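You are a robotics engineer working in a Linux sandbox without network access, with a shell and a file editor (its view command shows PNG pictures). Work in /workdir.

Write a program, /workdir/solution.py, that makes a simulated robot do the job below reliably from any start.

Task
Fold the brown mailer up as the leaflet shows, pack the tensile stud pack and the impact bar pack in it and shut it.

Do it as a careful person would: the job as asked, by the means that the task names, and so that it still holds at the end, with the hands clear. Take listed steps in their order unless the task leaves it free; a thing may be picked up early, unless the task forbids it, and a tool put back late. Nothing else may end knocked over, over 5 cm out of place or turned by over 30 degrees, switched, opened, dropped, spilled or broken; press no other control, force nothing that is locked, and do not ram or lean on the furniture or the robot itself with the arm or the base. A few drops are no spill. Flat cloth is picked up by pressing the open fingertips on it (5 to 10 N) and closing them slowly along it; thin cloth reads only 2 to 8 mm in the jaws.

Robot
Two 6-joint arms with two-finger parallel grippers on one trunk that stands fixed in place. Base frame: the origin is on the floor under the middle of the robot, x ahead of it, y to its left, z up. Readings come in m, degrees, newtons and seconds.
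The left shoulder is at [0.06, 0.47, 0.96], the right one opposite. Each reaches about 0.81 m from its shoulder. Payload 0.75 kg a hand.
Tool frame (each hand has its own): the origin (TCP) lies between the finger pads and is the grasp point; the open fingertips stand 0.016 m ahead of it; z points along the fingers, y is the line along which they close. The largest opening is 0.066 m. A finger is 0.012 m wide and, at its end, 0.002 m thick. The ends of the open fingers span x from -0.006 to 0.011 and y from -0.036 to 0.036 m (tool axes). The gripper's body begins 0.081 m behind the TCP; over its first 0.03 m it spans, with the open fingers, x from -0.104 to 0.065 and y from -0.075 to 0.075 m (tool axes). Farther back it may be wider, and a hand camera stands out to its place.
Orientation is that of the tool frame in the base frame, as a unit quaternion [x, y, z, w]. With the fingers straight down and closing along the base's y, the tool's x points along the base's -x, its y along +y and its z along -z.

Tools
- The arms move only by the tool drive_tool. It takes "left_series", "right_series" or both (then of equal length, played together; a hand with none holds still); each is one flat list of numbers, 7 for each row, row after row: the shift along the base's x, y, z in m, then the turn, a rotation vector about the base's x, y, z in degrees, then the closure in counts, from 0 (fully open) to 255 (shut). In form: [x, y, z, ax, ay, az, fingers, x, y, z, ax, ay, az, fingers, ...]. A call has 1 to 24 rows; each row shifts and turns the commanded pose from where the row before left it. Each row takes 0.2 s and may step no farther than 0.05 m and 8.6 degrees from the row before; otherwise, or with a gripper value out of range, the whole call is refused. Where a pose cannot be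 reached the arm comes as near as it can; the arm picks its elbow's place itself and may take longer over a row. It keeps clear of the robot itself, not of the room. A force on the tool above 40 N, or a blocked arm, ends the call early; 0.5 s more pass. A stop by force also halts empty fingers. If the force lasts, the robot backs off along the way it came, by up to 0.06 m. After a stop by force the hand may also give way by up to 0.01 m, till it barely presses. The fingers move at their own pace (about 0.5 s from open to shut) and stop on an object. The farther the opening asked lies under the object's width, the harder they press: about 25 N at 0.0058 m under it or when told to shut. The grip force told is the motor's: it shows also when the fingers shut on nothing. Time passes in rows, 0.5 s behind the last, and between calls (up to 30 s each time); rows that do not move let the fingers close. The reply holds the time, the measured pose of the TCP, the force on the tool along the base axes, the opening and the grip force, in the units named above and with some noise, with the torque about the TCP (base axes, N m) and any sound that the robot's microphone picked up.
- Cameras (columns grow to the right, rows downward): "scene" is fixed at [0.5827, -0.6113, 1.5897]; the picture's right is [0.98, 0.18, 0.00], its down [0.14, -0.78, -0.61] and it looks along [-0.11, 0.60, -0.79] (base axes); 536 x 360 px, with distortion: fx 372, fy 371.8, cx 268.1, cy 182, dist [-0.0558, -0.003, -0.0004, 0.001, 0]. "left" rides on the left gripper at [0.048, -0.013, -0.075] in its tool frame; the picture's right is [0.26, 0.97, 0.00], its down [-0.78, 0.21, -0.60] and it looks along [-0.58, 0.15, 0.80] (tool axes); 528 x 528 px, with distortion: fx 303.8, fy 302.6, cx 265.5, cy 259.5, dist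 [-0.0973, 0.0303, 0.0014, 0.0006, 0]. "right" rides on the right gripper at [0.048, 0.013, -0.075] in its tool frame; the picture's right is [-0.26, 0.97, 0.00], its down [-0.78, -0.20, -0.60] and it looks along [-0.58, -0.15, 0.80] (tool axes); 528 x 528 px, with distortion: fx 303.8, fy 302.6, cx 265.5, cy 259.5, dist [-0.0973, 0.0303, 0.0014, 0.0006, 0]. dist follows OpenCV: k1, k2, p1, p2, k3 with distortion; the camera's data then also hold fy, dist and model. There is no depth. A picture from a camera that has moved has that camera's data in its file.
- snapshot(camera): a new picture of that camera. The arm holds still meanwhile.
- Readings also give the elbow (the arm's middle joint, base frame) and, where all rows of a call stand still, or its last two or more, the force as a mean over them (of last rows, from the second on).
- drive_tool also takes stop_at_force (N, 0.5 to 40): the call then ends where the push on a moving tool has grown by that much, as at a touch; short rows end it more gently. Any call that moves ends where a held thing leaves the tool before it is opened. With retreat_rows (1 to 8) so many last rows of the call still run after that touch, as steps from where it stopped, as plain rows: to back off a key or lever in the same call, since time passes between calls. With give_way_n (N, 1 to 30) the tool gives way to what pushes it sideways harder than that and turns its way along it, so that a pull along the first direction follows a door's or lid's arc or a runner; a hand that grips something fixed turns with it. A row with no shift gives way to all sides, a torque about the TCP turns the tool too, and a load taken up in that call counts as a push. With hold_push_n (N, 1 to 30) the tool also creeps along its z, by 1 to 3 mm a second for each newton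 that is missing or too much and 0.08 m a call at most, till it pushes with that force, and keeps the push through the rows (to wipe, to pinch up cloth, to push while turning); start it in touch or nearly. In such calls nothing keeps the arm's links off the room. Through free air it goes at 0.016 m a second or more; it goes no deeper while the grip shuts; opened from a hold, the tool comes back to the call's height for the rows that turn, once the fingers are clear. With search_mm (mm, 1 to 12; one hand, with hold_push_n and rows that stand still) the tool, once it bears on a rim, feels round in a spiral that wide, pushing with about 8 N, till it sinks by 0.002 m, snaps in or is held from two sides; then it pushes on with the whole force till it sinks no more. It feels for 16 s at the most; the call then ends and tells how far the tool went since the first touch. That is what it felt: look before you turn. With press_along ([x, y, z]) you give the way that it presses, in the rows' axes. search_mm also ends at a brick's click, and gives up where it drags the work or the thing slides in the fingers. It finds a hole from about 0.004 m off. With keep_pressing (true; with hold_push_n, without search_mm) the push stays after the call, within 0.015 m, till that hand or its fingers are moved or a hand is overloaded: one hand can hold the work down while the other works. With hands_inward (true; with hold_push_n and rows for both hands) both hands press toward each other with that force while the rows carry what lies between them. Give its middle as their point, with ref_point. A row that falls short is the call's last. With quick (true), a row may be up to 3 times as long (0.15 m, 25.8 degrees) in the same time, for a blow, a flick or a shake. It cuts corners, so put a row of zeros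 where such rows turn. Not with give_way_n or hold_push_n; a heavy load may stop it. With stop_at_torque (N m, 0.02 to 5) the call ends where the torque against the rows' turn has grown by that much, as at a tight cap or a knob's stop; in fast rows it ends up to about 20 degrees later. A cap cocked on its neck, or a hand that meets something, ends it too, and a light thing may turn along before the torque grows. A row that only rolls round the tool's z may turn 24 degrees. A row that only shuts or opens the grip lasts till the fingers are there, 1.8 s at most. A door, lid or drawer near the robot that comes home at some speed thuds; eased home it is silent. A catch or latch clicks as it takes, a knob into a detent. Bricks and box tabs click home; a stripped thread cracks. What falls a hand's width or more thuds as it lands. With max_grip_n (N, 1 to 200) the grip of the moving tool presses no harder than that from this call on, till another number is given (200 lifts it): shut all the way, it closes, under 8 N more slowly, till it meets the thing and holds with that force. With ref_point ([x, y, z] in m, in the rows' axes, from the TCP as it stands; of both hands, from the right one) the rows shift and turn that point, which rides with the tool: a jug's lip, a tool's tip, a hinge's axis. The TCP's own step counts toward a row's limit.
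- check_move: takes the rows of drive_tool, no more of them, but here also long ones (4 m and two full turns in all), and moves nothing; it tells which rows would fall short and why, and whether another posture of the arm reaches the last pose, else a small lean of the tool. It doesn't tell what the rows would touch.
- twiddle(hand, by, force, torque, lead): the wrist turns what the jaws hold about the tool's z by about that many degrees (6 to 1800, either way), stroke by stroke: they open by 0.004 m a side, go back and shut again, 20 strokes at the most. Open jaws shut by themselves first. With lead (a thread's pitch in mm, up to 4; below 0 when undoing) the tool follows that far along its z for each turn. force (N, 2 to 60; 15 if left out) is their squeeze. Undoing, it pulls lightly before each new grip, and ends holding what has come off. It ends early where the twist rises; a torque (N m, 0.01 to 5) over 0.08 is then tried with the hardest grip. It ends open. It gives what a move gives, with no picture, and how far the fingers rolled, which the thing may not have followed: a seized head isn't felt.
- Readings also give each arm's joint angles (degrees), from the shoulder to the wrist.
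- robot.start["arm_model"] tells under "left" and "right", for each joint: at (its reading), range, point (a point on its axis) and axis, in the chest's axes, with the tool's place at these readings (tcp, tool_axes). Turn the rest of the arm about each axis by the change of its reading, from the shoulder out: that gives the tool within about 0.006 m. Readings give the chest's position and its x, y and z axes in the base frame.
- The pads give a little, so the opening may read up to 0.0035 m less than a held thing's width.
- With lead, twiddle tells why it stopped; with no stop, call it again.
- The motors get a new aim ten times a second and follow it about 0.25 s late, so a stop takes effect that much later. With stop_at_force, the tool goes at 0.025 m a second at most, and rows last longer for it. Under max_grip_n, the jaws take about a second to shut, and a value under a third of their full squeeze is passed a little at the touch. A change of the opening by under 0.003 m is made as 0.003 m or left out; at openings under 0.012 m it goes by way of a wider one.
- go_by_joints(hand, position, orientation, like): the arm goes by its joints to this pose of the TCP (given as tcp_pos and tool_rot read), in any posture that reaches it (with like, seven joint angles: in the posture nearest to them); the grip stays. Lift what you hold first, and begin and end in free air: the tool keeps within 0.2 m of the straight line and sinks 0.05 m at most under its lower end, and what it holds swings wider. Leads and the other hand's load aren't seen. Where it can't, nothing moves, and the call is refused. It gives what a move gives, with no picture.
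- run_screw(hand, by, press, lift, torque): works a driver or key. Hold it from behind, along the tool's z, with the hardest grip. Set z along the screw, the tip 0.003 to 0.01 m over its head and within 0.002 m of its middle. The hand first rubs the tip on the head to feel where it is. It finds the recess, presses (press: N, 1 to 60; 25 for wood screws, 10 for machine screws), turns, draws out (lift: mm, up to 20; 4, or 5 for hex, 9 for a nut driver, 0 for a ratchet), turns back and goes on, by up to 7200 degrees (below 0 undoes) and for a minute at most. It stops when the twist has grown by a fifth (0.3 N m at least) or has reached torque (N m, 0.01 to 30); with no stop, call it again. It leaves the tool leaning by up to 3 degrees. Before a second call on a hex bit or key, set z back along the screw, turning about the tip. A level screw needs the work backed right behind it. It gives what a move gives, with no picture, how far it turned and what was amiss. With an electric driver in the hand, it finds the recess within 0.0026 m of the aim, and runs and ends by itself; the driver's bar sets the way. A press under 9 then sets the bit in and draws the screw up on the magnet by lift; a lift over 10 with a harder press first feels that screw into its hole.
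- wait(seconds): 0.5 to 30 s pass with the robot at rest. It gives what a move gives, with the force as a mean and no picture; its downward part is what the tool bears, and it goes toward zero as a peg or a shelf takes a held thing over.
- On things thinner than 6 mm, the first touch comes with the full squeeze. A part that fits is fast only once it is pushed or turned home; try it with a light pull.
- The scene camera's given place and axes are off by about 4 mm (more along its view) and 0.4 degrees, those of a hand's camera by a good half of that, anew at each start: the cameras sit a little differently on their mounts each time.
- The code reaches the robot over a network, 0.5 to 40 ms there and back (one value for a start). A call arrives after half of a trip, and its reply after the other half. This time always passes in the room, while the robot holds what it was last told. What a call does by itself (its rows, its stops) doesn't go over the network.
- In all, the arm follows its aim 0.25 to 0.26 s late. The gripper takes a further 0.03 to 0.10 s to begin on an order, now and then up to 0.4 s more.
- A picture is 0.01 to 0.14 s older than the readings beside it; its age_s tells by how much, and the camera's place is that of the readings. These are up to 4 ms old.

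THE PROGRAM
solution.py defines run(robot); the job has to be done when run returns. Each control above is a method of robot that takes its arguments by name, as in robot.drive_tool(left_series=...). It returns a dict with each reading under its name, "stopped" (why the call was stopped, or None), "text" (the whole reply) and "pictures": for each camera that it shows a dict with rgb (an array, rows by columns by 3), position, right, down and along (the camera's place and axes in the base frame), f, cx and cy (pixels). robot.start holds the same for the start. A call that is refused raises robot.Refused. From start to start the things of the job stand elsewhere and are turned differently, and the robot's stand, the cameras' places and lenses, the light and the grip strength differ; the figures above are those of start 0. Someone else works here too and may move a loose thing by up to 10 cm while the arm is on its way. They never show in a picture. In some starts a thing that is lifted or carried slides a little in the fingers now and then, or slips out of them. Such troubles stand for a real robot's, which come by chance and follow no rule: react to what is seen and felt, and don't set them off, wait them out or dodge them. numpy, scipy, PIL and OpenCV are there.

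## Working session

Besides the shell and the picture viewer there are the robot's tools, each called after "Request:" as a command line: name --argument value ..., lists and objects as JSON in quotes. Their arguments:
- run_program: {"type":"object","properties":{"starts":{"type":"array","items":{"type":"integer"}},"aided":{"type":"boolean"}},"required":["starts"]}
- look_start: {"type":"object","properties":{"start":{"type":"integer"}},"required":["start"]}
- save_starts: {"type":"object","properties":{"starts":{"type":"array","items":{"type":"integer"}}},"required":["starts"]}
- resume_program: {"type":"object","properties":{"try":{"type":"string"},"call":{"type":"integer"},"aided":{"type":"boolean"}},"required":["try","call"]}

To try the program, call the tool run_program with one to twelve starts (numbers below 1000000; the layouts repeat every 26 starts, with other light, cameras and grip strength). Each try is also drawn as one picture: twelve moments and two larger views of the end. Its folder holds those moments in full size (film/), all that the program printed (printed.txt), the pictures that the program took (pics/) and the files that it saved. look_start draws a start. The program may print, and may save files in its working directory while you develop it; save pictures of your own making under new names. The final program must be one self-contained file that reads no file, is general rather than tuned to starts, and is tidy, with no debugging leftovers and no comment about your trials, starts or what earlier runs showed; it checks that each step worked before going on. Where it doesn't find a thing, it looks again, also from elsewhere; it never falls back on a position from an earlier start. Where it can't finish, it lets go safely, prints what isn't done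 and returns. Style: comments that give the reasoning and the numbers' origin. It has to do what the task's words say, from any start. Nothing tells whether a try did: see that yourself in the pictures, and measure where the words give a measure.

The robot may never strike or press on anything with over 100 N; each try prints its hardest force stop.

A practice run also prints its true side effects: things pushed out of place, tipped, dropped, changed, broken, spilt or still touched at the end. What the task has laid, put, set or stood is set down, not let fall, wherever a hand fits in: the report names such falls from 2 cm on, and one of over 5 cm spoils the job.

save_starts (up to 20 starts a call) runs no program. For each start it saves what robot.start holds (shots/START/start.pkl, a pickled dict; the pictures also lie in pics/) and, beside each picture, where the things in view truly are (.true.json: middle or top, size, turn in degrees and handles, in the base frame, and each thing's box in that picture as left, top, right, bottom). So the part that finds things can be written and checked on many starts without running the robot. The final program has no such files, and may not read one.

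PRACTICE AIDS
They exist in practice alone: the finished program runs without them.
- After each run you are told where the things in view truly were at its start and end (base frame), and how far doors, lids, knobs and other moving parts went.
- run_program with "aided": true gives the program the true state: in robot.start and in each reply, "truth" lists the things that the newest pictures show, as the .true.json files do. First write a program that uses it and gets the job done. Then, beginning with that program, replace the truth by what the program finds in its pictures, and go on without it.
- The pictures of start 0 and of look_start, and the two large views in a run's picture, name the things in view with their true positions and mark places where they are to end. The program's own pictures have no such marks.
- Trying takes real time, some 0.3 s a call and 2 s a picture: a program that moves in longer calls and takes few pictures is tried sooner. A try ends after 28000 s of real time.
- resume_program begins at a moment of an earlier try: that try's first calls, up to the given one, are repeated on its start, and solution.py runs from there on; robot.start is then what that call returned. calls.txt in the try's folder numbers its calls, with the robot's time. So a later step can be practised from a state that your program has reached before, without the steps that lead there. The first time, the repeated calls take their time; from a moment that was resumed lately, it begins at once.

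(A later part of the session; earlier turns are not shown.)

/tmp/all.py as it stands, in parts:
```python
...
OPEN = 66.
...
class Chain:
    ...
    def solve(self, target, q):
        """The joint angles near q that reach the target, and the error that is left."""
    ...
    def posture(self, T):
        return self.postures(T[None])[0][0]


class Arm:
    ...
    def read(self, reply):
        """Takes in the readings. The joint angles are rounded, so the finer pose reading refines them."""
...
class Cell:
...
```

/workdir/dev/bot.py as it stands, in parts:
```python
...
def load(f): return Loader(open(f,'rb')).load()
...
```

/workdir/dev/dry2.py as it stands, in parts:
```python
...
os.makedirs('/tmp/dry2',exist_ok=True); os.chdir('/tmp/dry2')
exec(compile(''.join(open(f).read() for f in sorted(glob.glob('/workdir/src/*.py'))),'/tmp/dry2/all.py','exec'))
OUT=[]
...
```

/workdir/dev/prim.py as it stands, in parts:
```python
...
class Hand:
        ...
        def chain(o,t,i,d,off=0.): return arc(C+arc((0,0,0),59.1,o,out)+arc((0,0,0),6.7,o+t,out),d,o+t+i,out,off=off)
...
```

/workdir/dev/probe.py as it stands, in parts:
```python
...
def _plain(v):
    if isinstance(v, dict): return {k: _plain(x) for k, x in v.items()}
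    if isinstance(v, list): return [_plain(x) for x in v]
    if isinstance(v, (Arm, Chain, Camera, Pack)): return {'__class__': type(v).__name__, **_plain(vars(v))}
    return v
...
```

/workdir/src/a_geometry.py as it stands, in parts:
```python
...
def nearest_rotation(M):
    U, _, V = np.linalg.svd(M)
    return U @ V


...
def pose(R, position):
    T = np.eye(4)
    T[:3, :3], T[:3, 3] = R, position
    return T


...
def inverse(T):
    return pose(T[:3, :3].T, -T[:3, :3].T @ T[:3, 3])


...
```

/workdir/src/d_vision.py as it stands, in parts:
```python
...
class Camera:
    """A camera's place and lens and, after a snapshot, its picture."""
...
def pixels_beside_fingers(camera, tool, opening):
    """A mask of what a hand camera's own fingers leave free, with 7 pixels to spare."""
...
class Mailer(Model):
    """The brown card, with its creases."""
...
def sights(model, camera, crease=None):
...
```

View /workdir/runs/111_start162/film.png

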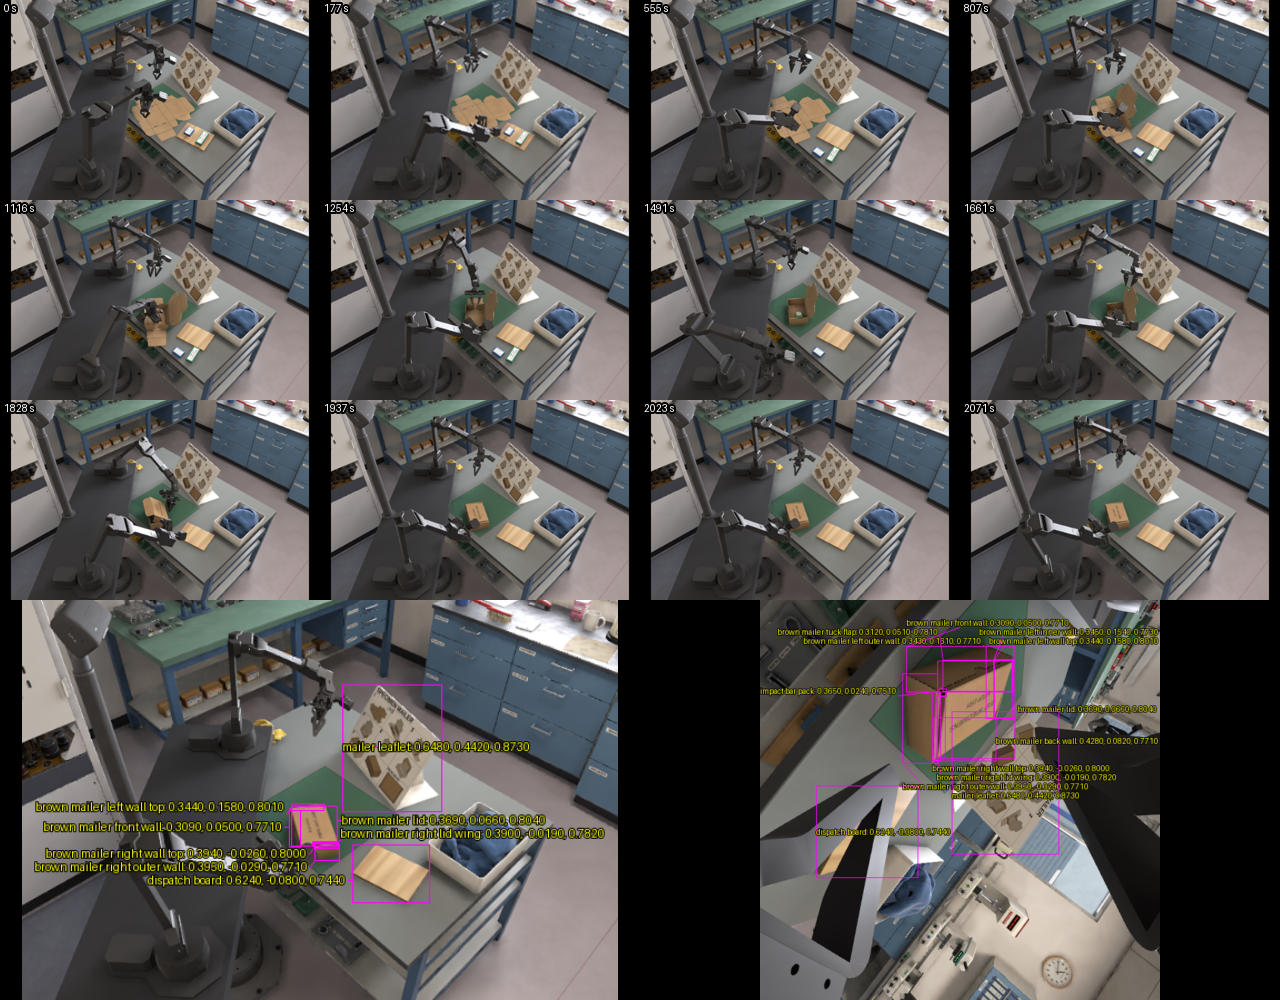

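```bash
cd /workdir; d=runs/111_start162; ls $d/pics | grep png | awk -F_ '$1>=755 && $1<=830' | tr '\n' ' '; sed -n 755,792p $d/calls.txt | cut -c1-150; awk '/MARK pack the tensile/{p=1} p' $d/log.txt | cut -c1-200 | head -16; echo; d=runs/111_start165;  awk '/MARK pack the tensile/{p=1} p' $d/log.txt | cut -c1-170 | head -70
```

```text
769_left.png 770_scene.png 779_left.png 780_scene.png 799_left.png 800_right.png 801_scene.png 805_right.png 808_right.png 816_right.png 823_right.png 827_right.png 755 1417.7 s drive_tool
756 1421.2 s drive_tool
757 1424.8 s drive_tool
758 1425.8 s wait
759 1425.8 s snapshot
760 1425.9 s snapshot
761 1425.9 s snapshot
762 1428.8 s drive_tool
763 1432.0 s drive_tool
764 1433.0 s wait
765 1433.0 s snapshot
766 1435.0 s drive_tool
767 1436.0 s wait
768 1436.0 s snapshot
769 1441.8 s drive_tool
770 1447.1 s drive_tool
771 1447.8 s drive_tool
772 1448.9 s drive_tool
773 1449.6 s drive_tool
774 1450.4 s drive_tool
775 1451.2 s drive_tool
776 1451.2 s snapshot
777 1452.1 s drive_tool
778 1452.9 s drive_tool
779 1453.6 s drive_tool
780 1454.3 s drive_tool
781 1457.0 s drive_tool
782 1458.1 s drive_tool
783 1458.1 s snapshot
784 1462.5 s drive_tool
785 1463.4 s drive_tool
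786 1464.3 s drive_tool
787 1464.3 s snapshot
788 1465.9 s drive_tool
789 1467.0 s drive_tool
790 1468.3 s drive_tool
791 1469.4 s drive_tool
792 1470.8 s drive_tool
MARK pack the tensile stud pack call 761 t 1426
===== pack the tensile stud pack call 761 t 1426
762 travel:1038<park:1042<fetch:3079 l [-240.9  -38.2  263. ] e[ 0.1 -0.3  0.7] F[-0.8 -0.9  0.5] w66
763 travel:1038<view_pack:2654<see_pack:2678 r [311.  166.7  98.9] e[0.6 1.8 0.1] F[-0.8  0.9  1.2] w66
  see ten [ 603. -226.  747.] 60 in box [308. 191.   5.] mat [ 435. -143.    7.] board [625. -82.  58.] ('TRUE', array([ 600., -229.,  748.]), -120.0, 0)
766 travel:1038<view_pack:2654<see_pack:2678 r [289.8  80.8  99. ] e[0.5 0.5 0.1] F[ 0.9 -1.7 -1.3] w66
  see imp [ 517. -213.  747.] -40 in box [287. 107.   5.] mat [ 364. -194.    6.] board [624. -81.  59.] ('TRUE', array([ 514., -215.,  748.]), 140.0, 0)
move in ten 38 [380.  63. 752.] -85
769 travel:1038<arrive:1055<carry:2778 r [303.3 121.3  81.2] e[-23.8 -62.9   3.5] F[  2.3  24.9 -91.9] w66
770 travel:1038<arrive:1055<carry:2778 r [325.1 183.   77.2] e[-1.9 -1.1 -0.4] F[-1.4  5.6 -3.6] w66
771 travel:1038<arrive:1055<carry:2778 r [325.1 183.6  77.7] e[-2.  -0.6  0. ] F[-1.6  5.5 -5.7] w66
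772 arrive:1057<carry:2778<fetch:3099 r [316.4 189.3  36.6] e[0.6 1.  2.3] F[-0.8  1.6 -2.7] w66
773 settle:1049<arrive:1058<carry:2778 r [316.2 186.6  32.2] e[ 0.4 -1.7 -2.2] F[-0.2  0.5 -0. ] w66
774 settle:1049<arrive:1058<carry:2778 r [314.9 188.7  35.4] e[-0.9  0.4  1.1] F[ 0.3 -0.6 -0.5] w66
775 settle:1049<arrive:1058<carry:2778 r [316.1 187.9  34.6] e[ 0.3 -0.4  0.3] F[-0.8  2.4 -0.6] w66
  at hand True [-0.9 -0.6 -0.6  0.5  0.7 -0.2]

MARK pack the tensile stud pack call 531 t 1097
===== pack the tensile stud pack call 531 t 1097
532 travel:1038<park:1042<fetch:3079 l [-270.2  -36.8  262.3] e[-0.7  0.7  0.5] F[ 1.1  0.8 -2. ] w66
533 travel:1038<view_pack:2654<see_pack:2678 r [272.6 130.9 101.4] e[ 0.7 -1.5 -0.1] F[-0.8  1.9 -0.1] w66
  see ten [ 530. -230.  747.] -120 in box [275. 123.   5.] mat [ 286. -192.    7.] board [ 665. -228.  156.] ('TRUE', array([ 528., -226.,  748.]), 60.0, 0)
536 travel:1038<view_pack:2654<see_pack:2678 r [321.8 221.4 110.9] e[ 1.4 -0.5 -0. ] F[-0.2 -0.1  0.1] w66
  see imp [ 646. -273.  757.] 156 in box [328. 235.  15.] mat [ 398. -141.   16.] board [ 666. -229.  156.] ('TRUE', array([ 644., -270.,  756.]), -24.0, 0)
move in ten 37 [380.  34. 752.] -85
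539 travel:1038<arrive:1055<carry:2778 r [304.7 175.1  93.7] e[16.2 67.8 16.1] F[ -27.1   65.6 -181.2] w66
540 travel:1038<arrive:1055<carry:2778 r [288.5 131.5  81.6] e[ 0.  24.2  4. ] F[-22.3  54.5 -34.5] w66
541 travel:1038<arrive:1055<carry:2778 r [287.8 108.3  77.6] e[-0.7  1.  -0. ] F[ 2.3 -5.2  5.9] w66
542 arrive:1057<carry:2778<fetch:3099 r [281.9 115.6  33.7] e[ 1.3 -0.8 -0.6] F[ 0.5 -1.8  1.4] w66
543 settle:1049<arrive:1058<carry:2778 r [280.5 116.2  33.3] e[-0.1 -0.3 -0.9] F[ 1.3 -2.9  3.6] w66
  at hand True [ 0.2 -0.   0.2  0.5  0.2 -0.1]
545 carry:2787<fetch:3099<action:3484 r [275.5 123.    7.6] e[-0.   0.3  2.3] F[-0.5  1.1 -1.7] w66
546 settle:1049<carry:2788<fetch:3099 r [275.4 123.4   7.7] e[-0.2  0.7  2.3] F[-0.5  1.1 -1.8] w66
547 settle:1049<carry:2788<fetch:3099 r [275.2 123.7   7.6] e[-0.3  0.9  2.3] F[-0.1  0.4 -1.1] w66
548 settle:1049<carry:2788<fetch:3099 r [275.  123.7   7.2] e[-0.5  1.   1.9] F[-0.8  2.1 -2.9] w66
549 grip:1070<pinch:1074<carry:2800 r [273.4 124.2   6.6] e[-2.2  1.4  1.2] F[ 0.1  0.7 -1.3] w42
550 carry:2806<fetch:3099<action:3484 r [275.8 121.6  26.5] e[ 0.3 -1.2 -3.9] F[ 0.1 -0.1  3.5] w42
  at hand True [ 0.9  0.   0.5  0.7 -0.5  0.3]
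552 carry:2808<fetch:3099<action:3484 r [-0.9 -7.2 80.3] e[-0.9 -2.2 -4.7] F[ 1.8 -0.6  4.6] w42
553 settle:1049<carry:2809<fetch:3099 r [ 1.2 -2.6 83.2] e[ 1.2  2.4 -1.8] F[-2.7  1.4 -2.4] w42
554 settle:1049<carry:2809<fetch:3099 r [-1.1 -2.4 86.6] e[-1.1  2.6  1.6] F[ 0.1 -0.4 -1. ] w42
555 settle:1049<carry:2809<fetch:3099 r [-1.8 -3.9 86.6] e[-1.8  1.1  1.6] F[-0.1 -0.  -2.1] w42
  at hand True [-0.   0.   0.  -0.   0.1 -0. ]
557 carry:2814<fetch:3099<action:3484 r [-4.4 -4.1 22.3] e[-2.3  0.9  4.8] F[-0.6  0.6 -1.9] w42
558 carry:2815<fetch:3099<action:3484 r [-2.3 -6.3 10.2] e[-0.2 -1.3  0.7] F[-2.8  2.2 -3.7] w42
559 grip:1070<release:1080<carry:2825 r [-2.1 -6.6 10.1] e[-0.  -1.6  0.6] F[-3.3  2.7 -4.1] w49
560 carry:2826<fetch:3099<action:3484 r [-2.8 -3.6 35.6] e[-0.7  1.4  2.1] F[-1.4  0.8 -2.7] w49
561 carry:2827<fetch:3099<action:3484 r [ -3.9  -3.  105.6] e[-1.8  2.   2.1] F[ 0.5 -0.5 -1.2] w49
562 travel:1038<view_pack:2654<see_pack:2678 r [ -7.7 -12.8 116.4] e[-1.7  1.9  5.2] F[-1.6  1.  -4.2] w66
  see ten [379.  34. 752.] -85 in box [ 0. -6. 10.] mat [  -8. -114.   11.] board [ 666. -229.  156.] ('TRUE', array([376.,  37., 748.]), 95.0, 0)
565 travel:1038<arrive:1055<push_to_back:3069 r [ -2.1 -27.3  98.7] e[-2.5  7.8  8.7] F[ 67.3 -48.5  50.3] w44
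566 travel:1038<arrive:1055<push_to_back:3069 r [  3.1 -30.3  91.9] e[2.7 4.8 1.9] F[-20.7  13.5   9.8] w44
567 travel:1038<arrive:1055<push_to_back:3069 r [ -0.9 -33.3  90.1] e[-1.3  1.8  0.1] F[-3.8  2.5 -3. ] w44
568 arrive:1057<push_to_back:3069<fetch:3086 r [  0.8 -35.6  11.3] e[0.4 2.6 2.3] F[-2.1  0.9 -3.9] w44
569 settle:1049<arrive:1058<push_to_back:3069 r [ -0.3 -38.2  10.1] e[-0.7 -0.   1.1] F[-0.9  0.6 -2.1] w44
570 settle:1049<arrive:1058<push_to_back:3069 r [ -0.1 -38.9  10.2] e[-0.5 -0.8  1.2] F[-1.4  1.1 -2.3] w44
571 settle:1049<arrive:1058<push_to_back:3069 r [ -0.1 -38.9  10.3] e[-0.5 -0.8  1.3] F[-0.1  0.3 -0.9] w44
572 push_to_back:3070<fetch:3086<action:3484 r [-2.4  9.2 10.8] e[-2.8 -1.9  1.8] F[ 1.9 -0.8  2.3] w44
573 push_to_back:3071<fetch:3086<action:3484 r [-1.2 -4.8 90.7] e[-1.6  0.   0.7] F[-0.6  0.6 -0.3] w44
574 travel:1038<view_pack:2654<see_pack:2678 r [ -1.4   4.2 102. ] e[ 0.1 -0.7  1. ] F[ 0.5 -0.7  3.3] w66
  see ten [420.  39. 752.] -84 in box [-1. 35. 10.] mat [ 17. -82.  11.] board [ 666. -229.  156.] ('TRUE', array([417.,  43., 748.]), 96.0, 0)
577 travel:1038<arrive:1055<push_to_back:3069 r [-1.6  4.2 89.1] e[-0.4 -1.  -0.9] F[-1.6  1.7 -2.8] w44
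578 arrive:1057<push_to_back:3069<fetch:3086 r [-1.1  0.4  8.3] e[ 0.1 -1.8 -0.7] F[-1.5  1.5 -0.2] w44
579 settle:1049<arrive:1058<push_to_back:3069 r [-1.7  2.2 10. ] e[-0.5 -0.   1. ] F[ 1.1 -0.7 -0.7] w44
580 push_to_back:3070<fetch:3086<action:3484 r [-2.1 10.3  8.8] e[-0.9 -1.  -0.2] F[ 0.8 -0.4  1.1] w44
581 push_to_back:3071<fetch:3086<action:3484 r [-1.2 -3.8 90.7] e[0.  0.9 0.7] F[-0.1 -0.3  1.3] w44
582 travel:1038<view_pack:2654<see_pack:2678 r [ -3.7   5.2 101.7] e[-0.5  0.3  0.7] F[ 1.2 -1.2  2.1] w66
  see ten [421.  39. 752.] -84 in box [-1. 36. 10.] mat [ 18. -81.  11.] board [ 666. -229.  156.] ('TRUE', array([418.,  43., 748.]), 96.0, 0)
DONE pack the tensile stud pack
MARK pack the impact bar pack call 584 t 1187
===== pack the impact bar pack call 584 t 1187
585 travel:1038<park:1042<fetch:3079 l [-269.8  -38.4  263.4] e[-0.3 -0.8  1.5] F[-0.1  0.3 -1. ] w66
586 travel:1038<view_pack:2654<see_pack:2678 r [319.2 218.8 109.7] e[-1.1 -2.9 -1.2] F[ 0.2  1.2 -1.3] w66
  see imp [ 647. -273.  757.] 156 in box [328. 235.  15.] mat [ 398. -141.   16.] board [ 666. -229.  156.] ('TRUE', array([ 644., -270.,  756.]), -24.0, 0)
move in imp 18 [369.   3. 752.] 5
589 travel:1038<arrive:1055<carry:2778 r [325.  213.6  94.2] e[ 1.4 -1.6  6.8] F[  1.3   2.2 -47.5] w66
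590 travel:1038<arrive:1055<carry:2778 r [323.1 213.4  84.3] e[-0.4 -1.8 -3.1] F[ 1.5 -5.2  4.4] w66
591 arrive:1057<carry:2778<fetch:3099 r [325.3 225.2  43.7] e[-1.2 -1.7 -0.3] F[ 1.5 -5.1  3.8] w66
592 settle:1049<arrive:1058<carry:2778 r [325.6 225.8  42.9] e[-0.8 -1.1 -1.1] F[ 0.3 -0.5  0.1] w66
593 settle:1049<arrive:1058<carry:2778 r [325.7 225.8  43. ] e[-0.8 -1.  -1.1] F[ 0.4 -0.5  0.1] w66
594 settle:1049<arrive:1058<carry:2778 r [326.6 226.3  43.3] e[ 0.2 -0.6 -0.8] F[ 0.   0.  -0.2] w66
  at hand True [ 0.9 -0.1 -1.5  0.5  0.7 -0. ]
596 carry:2787<fetch:3099<action:3484 r [329.2 235.3  14.9] e[ 0.7 -0.2 -0.2] F[ 0.4 -2.   0.9] w66
597 grip:1070<pinch:1074<carry:2800 r [329.9 236.7  14.9] e[ 1.4  1.2 -0.3] F[ 0.3 -2.9  2.4] w48
598 carry:2806<fetch:3099<action:3484 r [330.5 234.2  37. ] e[ 1.9 -1.4 -3.1] F[ 0.1 -1.7  3.3] w48
  at hand True [ 0.8  0.5 -1.4  0.1  0.2 -0.3]
600 carry:2808<fetch:3099<action:3484 r [ 27.9 -19.4  81.7] e[-2.1 -0.4 -3.3] F[ 0.5  0.  -0.1] w48
```

```bash
cd /workdir; d=runs/111_start165; grep -n -A1 "  look" $d/log.txt | awk '/look (5[0-9][0-9]|6[0-9][0-9])/{p=2} p-->0' | cut -c1-110; ls $d/pics | grep png | tr '\n' ' ' | tail -c 1500; echo; ls runs/111_start162/pics | grep png | tr '\n' ' ' | tail -c 1500; grep -c snapshot runs/111_start162/calls.txt; ls runs/111_start162/pics | grep -c png
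```

```text
432:  look 509 box [378.2  53.4 -85.9] front=87 back=87 lid=-19 lfe=93 lbe=90 low=42 liw=20 rfe=90 rbe=90 row=
433-      TRUE [374.  56.] -86.0 tilt 0 left back ear=90 left outer wall=41 back wall=88 left inner wall=20 ri
453:  look 531 box [385.4  34.6 -85.2] front=89 back=87 lid=-17 lfe=93 lbe=90 low=88 lwt=80 liw=99 rfe=90 rbe=
454-      TRUE [382.  38.] -85.0 tilt 0 left back ear=90 left outer wall=90 left wall top=80 back wall=89 left
542:  look 618 box [373.3 166.3 -91.9] front=89 back=88 lid=-18 lfe=90 lbe=90 low=88 lwt=80 liw=99 rfe=90 rbe=
543-      TRUE [371. 224.] -92.0 tilt 0 left back ear=90 left outer wall=90 left wall top=80 back wall=89 left
564:  look 643 box [365.4 217.9 -87.1] front=90 back=90 lid=-14 lfe=90 lbe=90 low=88 lwt=80 liw=99 rfe=90 rbe=
565-      TRUE [362. 226.] -87.0 tilt 0 left back ear=90 left outer wall=90 left wall top=80 back wall=91 left
578:  look 660 box [365.3 223.2 -86.8] front=89 back=89 lid=-13 lfe=90 lbe=90 low=88 lwt=80 liw=99 rfe=90 rbe=
579-      TRUE [362. 226.] -87.0 tilt 0 left back ear=90 left outer wall=90 left wall top=80 back wall=91 left
590:  look 676 box [362.9  60.7 -84.5] front=90 back=89 lid=-13 lfe=90 lbe=90 low=88 lwt=80 liw=99 rfe=90 rbe=
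591-      TRUE [360.  63.] -84.0 tilt 0 left back ear=90 left outer wall=90 left wall top=80 back wall=91 left
595:  look 682 box [362.4  60.9 -84.5] front=90 back=89 lid=-13 lfe=90 lbe=90 low=88 lwt=80 liw=99 rfe=90 rbe=
596-      TRUE [360.  63.] -84.0 tilt 0 left back ear=90 left outer wall=90 left wall top=80 back wall=91 left
_scene.png 359_right.png 360_scene.png 376_right.png 377_scene.png 395_left.png 396_right.png 397_scene.png 403_left.png 404_scene.png 424_left.png 425_scene.png 443_left.png 444_right.png 445_scene.png 452_right.png 453_scene.png 470_right.png 471_scene.png 480_right.png 481_scene.png 489_right.png 490_scene.png 493_right.png 494_scene.png 497_right.png 498_scene.png 518_left.png 519_right.png 520_scene.png 524_left.png 525_scene.png 541_left.png 542_scene.png 551_left.png 552_scene.png 572_left.png 573_right.png 574_scene.png 578_right.png 581_right.png 587_right.png 594_right.png 599_right.png 607_right.png 620_right.png 628_right.png 632_right.png 639_right.png 643_right.png 648_right.png 657_right.png 661_left.png 662_right.png 663_scene.png 666_right.png 667_scene.png 686_left.png 687_right.png 688_scene.png 694_left.png 695_scene.png 703_left.png 704_right.png 705_scene.png 709_left.png 710_scene.png 719_left.png 720_right.png 721_scene.png 725_left.png 726_right.png 727_scene.png 730_right.png 731_scene.png 758_left.png 759_right.png 760_scene.png 767_right.png 768_scene.png 780_left.png 781_right.png 782_scene.png 786_left.png 787_right.png 788_scene.png 792_right.png 793_scene.png 820_left.png 821_right.png 822_scene.png 827_right.png 828_scene.png 840_left.png 841_right.png 842_scene.png 845_right.png 846_scene.png 862_right.png 863_scene.png 891_left.png 892_right.png 893_scene.png 899_right.png 900_scene.png 908_left.png 909_right.png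 910_scene.png 913_scene.png 
02_left.png 403_right.png 404_scene.png 408_left.png 409_scene.png 437_left.png 438_scene.png 454_left.png 455_scene.png 482_left.png 483_right.png 484_scene.png 491_left.png 492_scene.png 502_left.png 503_right.png 504_scene.png 509_right.png 510_scene.png 536_left.png 537_right.png 538_scene.png 545_left.png 546_scene.png 557_left.png 558_right.png 559_scene.png 566_right.png 567_scene.png 584_right.png 585_scene.png 601_left.png 602_right.png 603_scene.png 608_left.png 609_scene.png 627_left.png 628_scene.png 646_left.png 647_right.png 648_scene.png 655_right.png 656_scene.png 675_right.png 676_scene.png 684_right.png 685_scene.png 695_right.png 696_scene.png 699_right.png 700_scene.png 703_right.png 704_scene.png 733_left.png 734_right.png 735_scene.png 745_left.png 746_right.png 747_scene.png 752_left.png 753_scene.png 769_left.png 770_scene.png 779_left.png 780_scene.png 799_left.png 800_right.png 801_scene.png 805_right.png 808_right.png 816_right.png 823_right.png 827_right.png 836_right.png 839_right.png 842_right.png 845_scene.png 848_right.png 851_right.png 854_right.png 857_right.png 865_right.png 870_right.png 876_right.png 880_right.png 884_right.png 902_left.png 903_right.png 904_scene.png 908_left.png 909_scene.png 919_left.png 920_right.png 921_scene.png 925_right.png 928_right.png 934_right.png 939_right.png 947_right.png 951_left.png 952_right.png 953_scene.png 956_right.png 957_scene.png 990_left.png 991_right.png 992_scene.png 996_right.png 997_scene.png 213
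216
```

```bash
cd /workdir; cat > dev/mont.py <<'E'
import sys, cv2, numpy as np
d=sys.argv[1]; ims=[]
for n in sys.argv[2:]:
    im=cv2.imread(f'{d}/pics/{n}.png'); s=400/im.shape[1]; im=cv2.resize(im,None,fx=s,fy=s); c=np.zeros((400,400,3),np.uint8); c[:im.shape[0]]=im[:400]; cv2.putText(c,n,(5,15),0,.5,(0,255,255),1); ims.append(c)
while len(ims)%4: ims.append(ims[0]*0)
cv2.imwrite('/tmp/m.png',np.vstack([np.hstack(ims[i:i+4]) for i in range(0,len(ims),4)]))
E
python dev/mont.py runs/111_start162 800_right 801_scene 805_right 808_right 816_right 823_right 827_right 836_right; cp /tmp/m.png /tmp/m1.png; python dev/mont.py runs/111_start165 573_right 574_scene 578_right 581_right 587_right 594_right 599_right 607_right
```

```text
(no output)
```

View /tmp/m1.png

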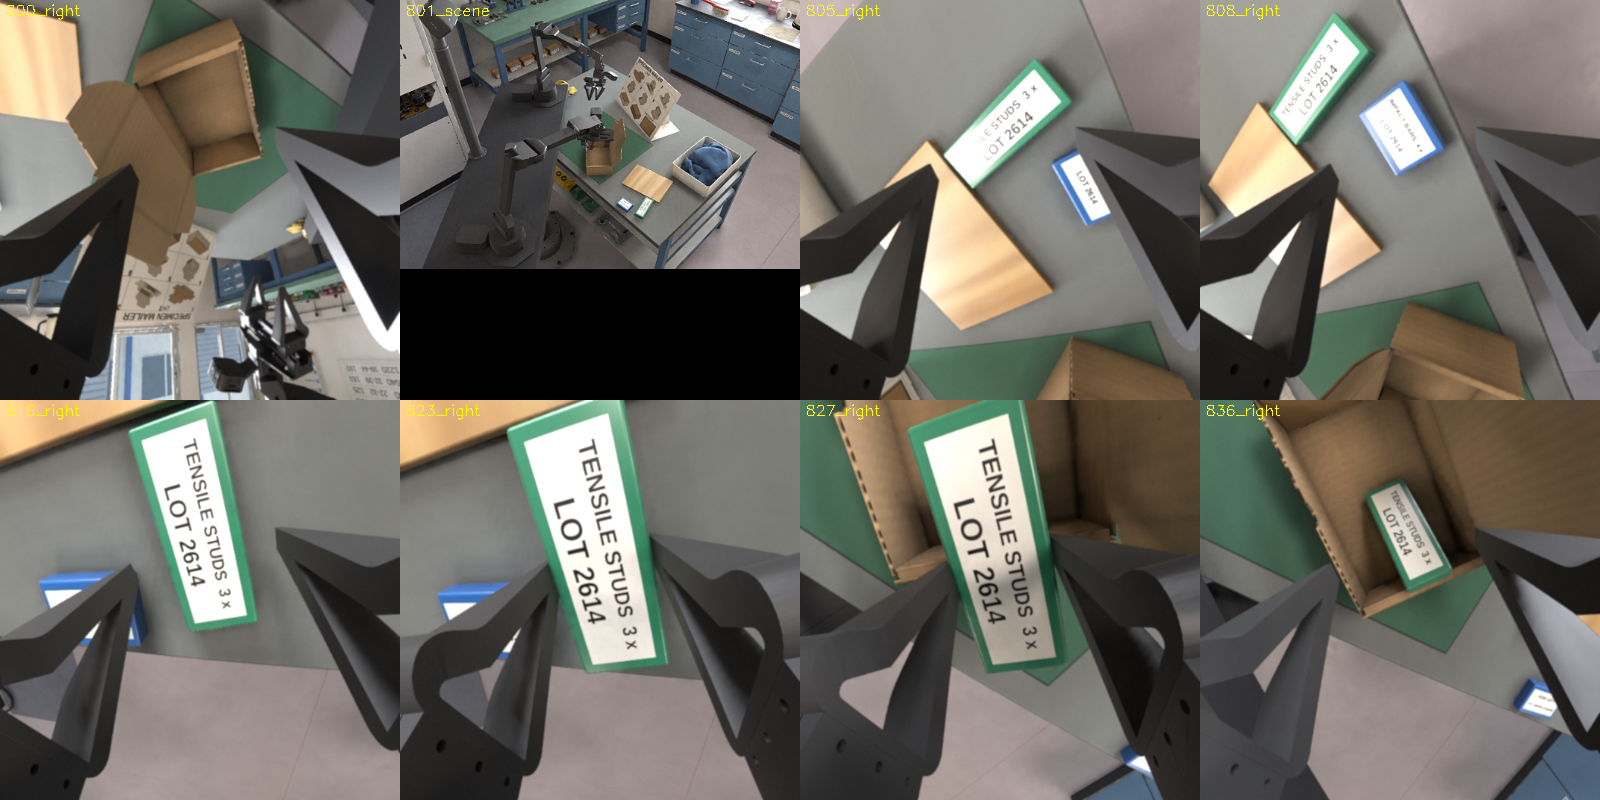

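View /tmp/m.png

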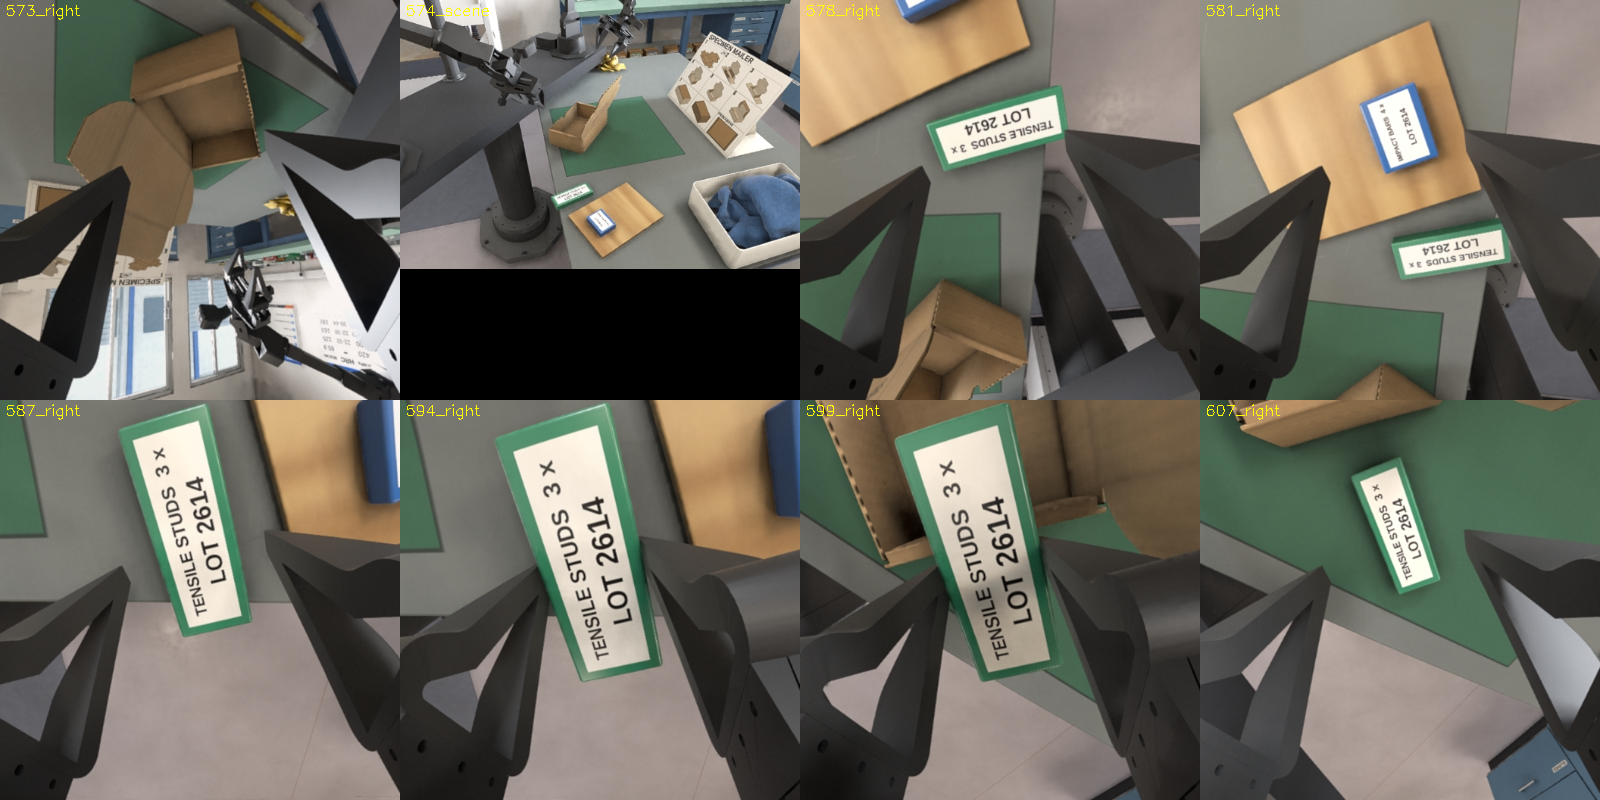

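```bash
cd /workdir; cat runs/111_start162/pics/827_right.json | head -c 900; echo; cat > dev/off.py <<'E'
"""offline helpers: load a state and rebuild cameras from saved pictures"""
import sys, os, json, pickle, glob, cv2, numpy as np
src=''.join(open(f).read() for f in sorted(glob.glob('/workdir/src/*.py')))
exec(compile(src,'sol','exec'),globals())
def _revive(v):
    if isinstance(v, list): return [_revive(x) for x in v]
    if not isinstance(v, dict): return v
    v = {k: _revive(x) for k, x in v.items()}
    if '__class__' not in v: return v
    c = globals()[v.pop('__class__')]; o = c.__new__(c); vars(o).update(v); return o
def state(d,n):
    cell=Cell.__new__(Cell); vars(cell).update(_revive(pickle.load(open(f'{d}/state_{n}.pkl','rb')))); return cell
def picture(d,n):
    j=json.load(open(f'{d}/pics/{n}.json')); j['rgb']=cv2.imread(f'{d}/pics/{n}.png')[...,::-1].copy(); return j
def cam(cell,d,n,opening=OPEN):
    p=picture(d,n); name=n.split('_')[1]; c=Camera(p)
    if name=='scene': c.pose=cell.scene_correction@c.pose
    else:
        arm=cell.arms[name]
        first=Camera(picture(d,'000_'+name)) if os.path.exists(f'{d}/pics/000_{name}.json') else arm.camera
        if not hasattr(arm,'mount0'):
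            # nominal mount from the stated figures
            s=1 if name=='right' else -1
            arm.mount0=pose(nearest_rotation(np.column_stack([(-.26*s,.97,0),(-.78,-.205*s,-.6),(-.58,-.15*s,.8)])),(48,13*s,-75))
            arm.mount0=pose(arm.camera_mount[:3,:3],arm.mount0[:3,3])
        T=c.pose@inverse(arm.mount0); q=arm.nominal.solve(T,arm.nominal.posture(T))[0]
        T=arm.chain.pose(q+arm.offset); c.pose=T@arm.camera_mount; c.hand=name; c.tool=T
        c.clear_pixels=pixels_beside_fingers(c,T,opening)
    c.image=cv2.GaussianBlur(p['rgb'].astype(np.float32),(0,0),.7); c.rgb=p['rgb']; return c
def draw(c,*models,size=400,text=''):
    im=c.rgb[...,::-1].copy()
    for m,col in zip(models,((0,255,255),(255,0,255),(255,255,0))):
        s=sights(m,c)
        if s is not None:
            for p in s.pixels: cv2.circle(im,tuple(int(v) for v in p),1,col,-1)
    k=size/im.shape[1]; im=cv2.resize(im,None,fx=k,fy=k); o=np.zeros((size,size,3),np.uint8); o[:im.shape[0]]=im[:size]; cv2.putText(o,text,(5,15),0,.5,(0,255,255),1); return o
def sheet(ims,path='/tmp/m.png',n=4):
    ims=list(ims)
    while len(ims)%n: ims.append(ims[0]*0)
    cv2.imwrite(path,np.vstack([np.hstack(ims[i:i+n]) for i in range(0,len(ims),n)]))
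E
cat > /tmp/a.py <<'E'
exec(open('/workdir/dev/off.py').read())
ims=[]
for d,n,ps in (('runs/111_start162',761,'800_right 805_right 808_right 827_right'),('runs/111_start165',531,'573_right 578_right 581_right 599_right')):
    cell=state(d,n)
    for p in ps.split():
        c=cam(cell,d,p); ims.append(draw(c,Mailer(cell.box,cell.angles),text=p))
sheet(ims)
E
python /tmp/a.py
```

```text
{"position": [0.3884, 0.0825, 0.9201], "right": [0.9879, -0.1442, -0.0571], "down": [-0.1103, -0.912, 0.3952], "along": [-0.109, -0.3841, -0.9169], "f": 303.8, "cx": 265.5, "cy": 259.5, "fy": 302.6, "dist": [-0.0973, 0.0303, 0.0014, 0.0006, 0], "model": "radial", "age_s": 0.025}
```

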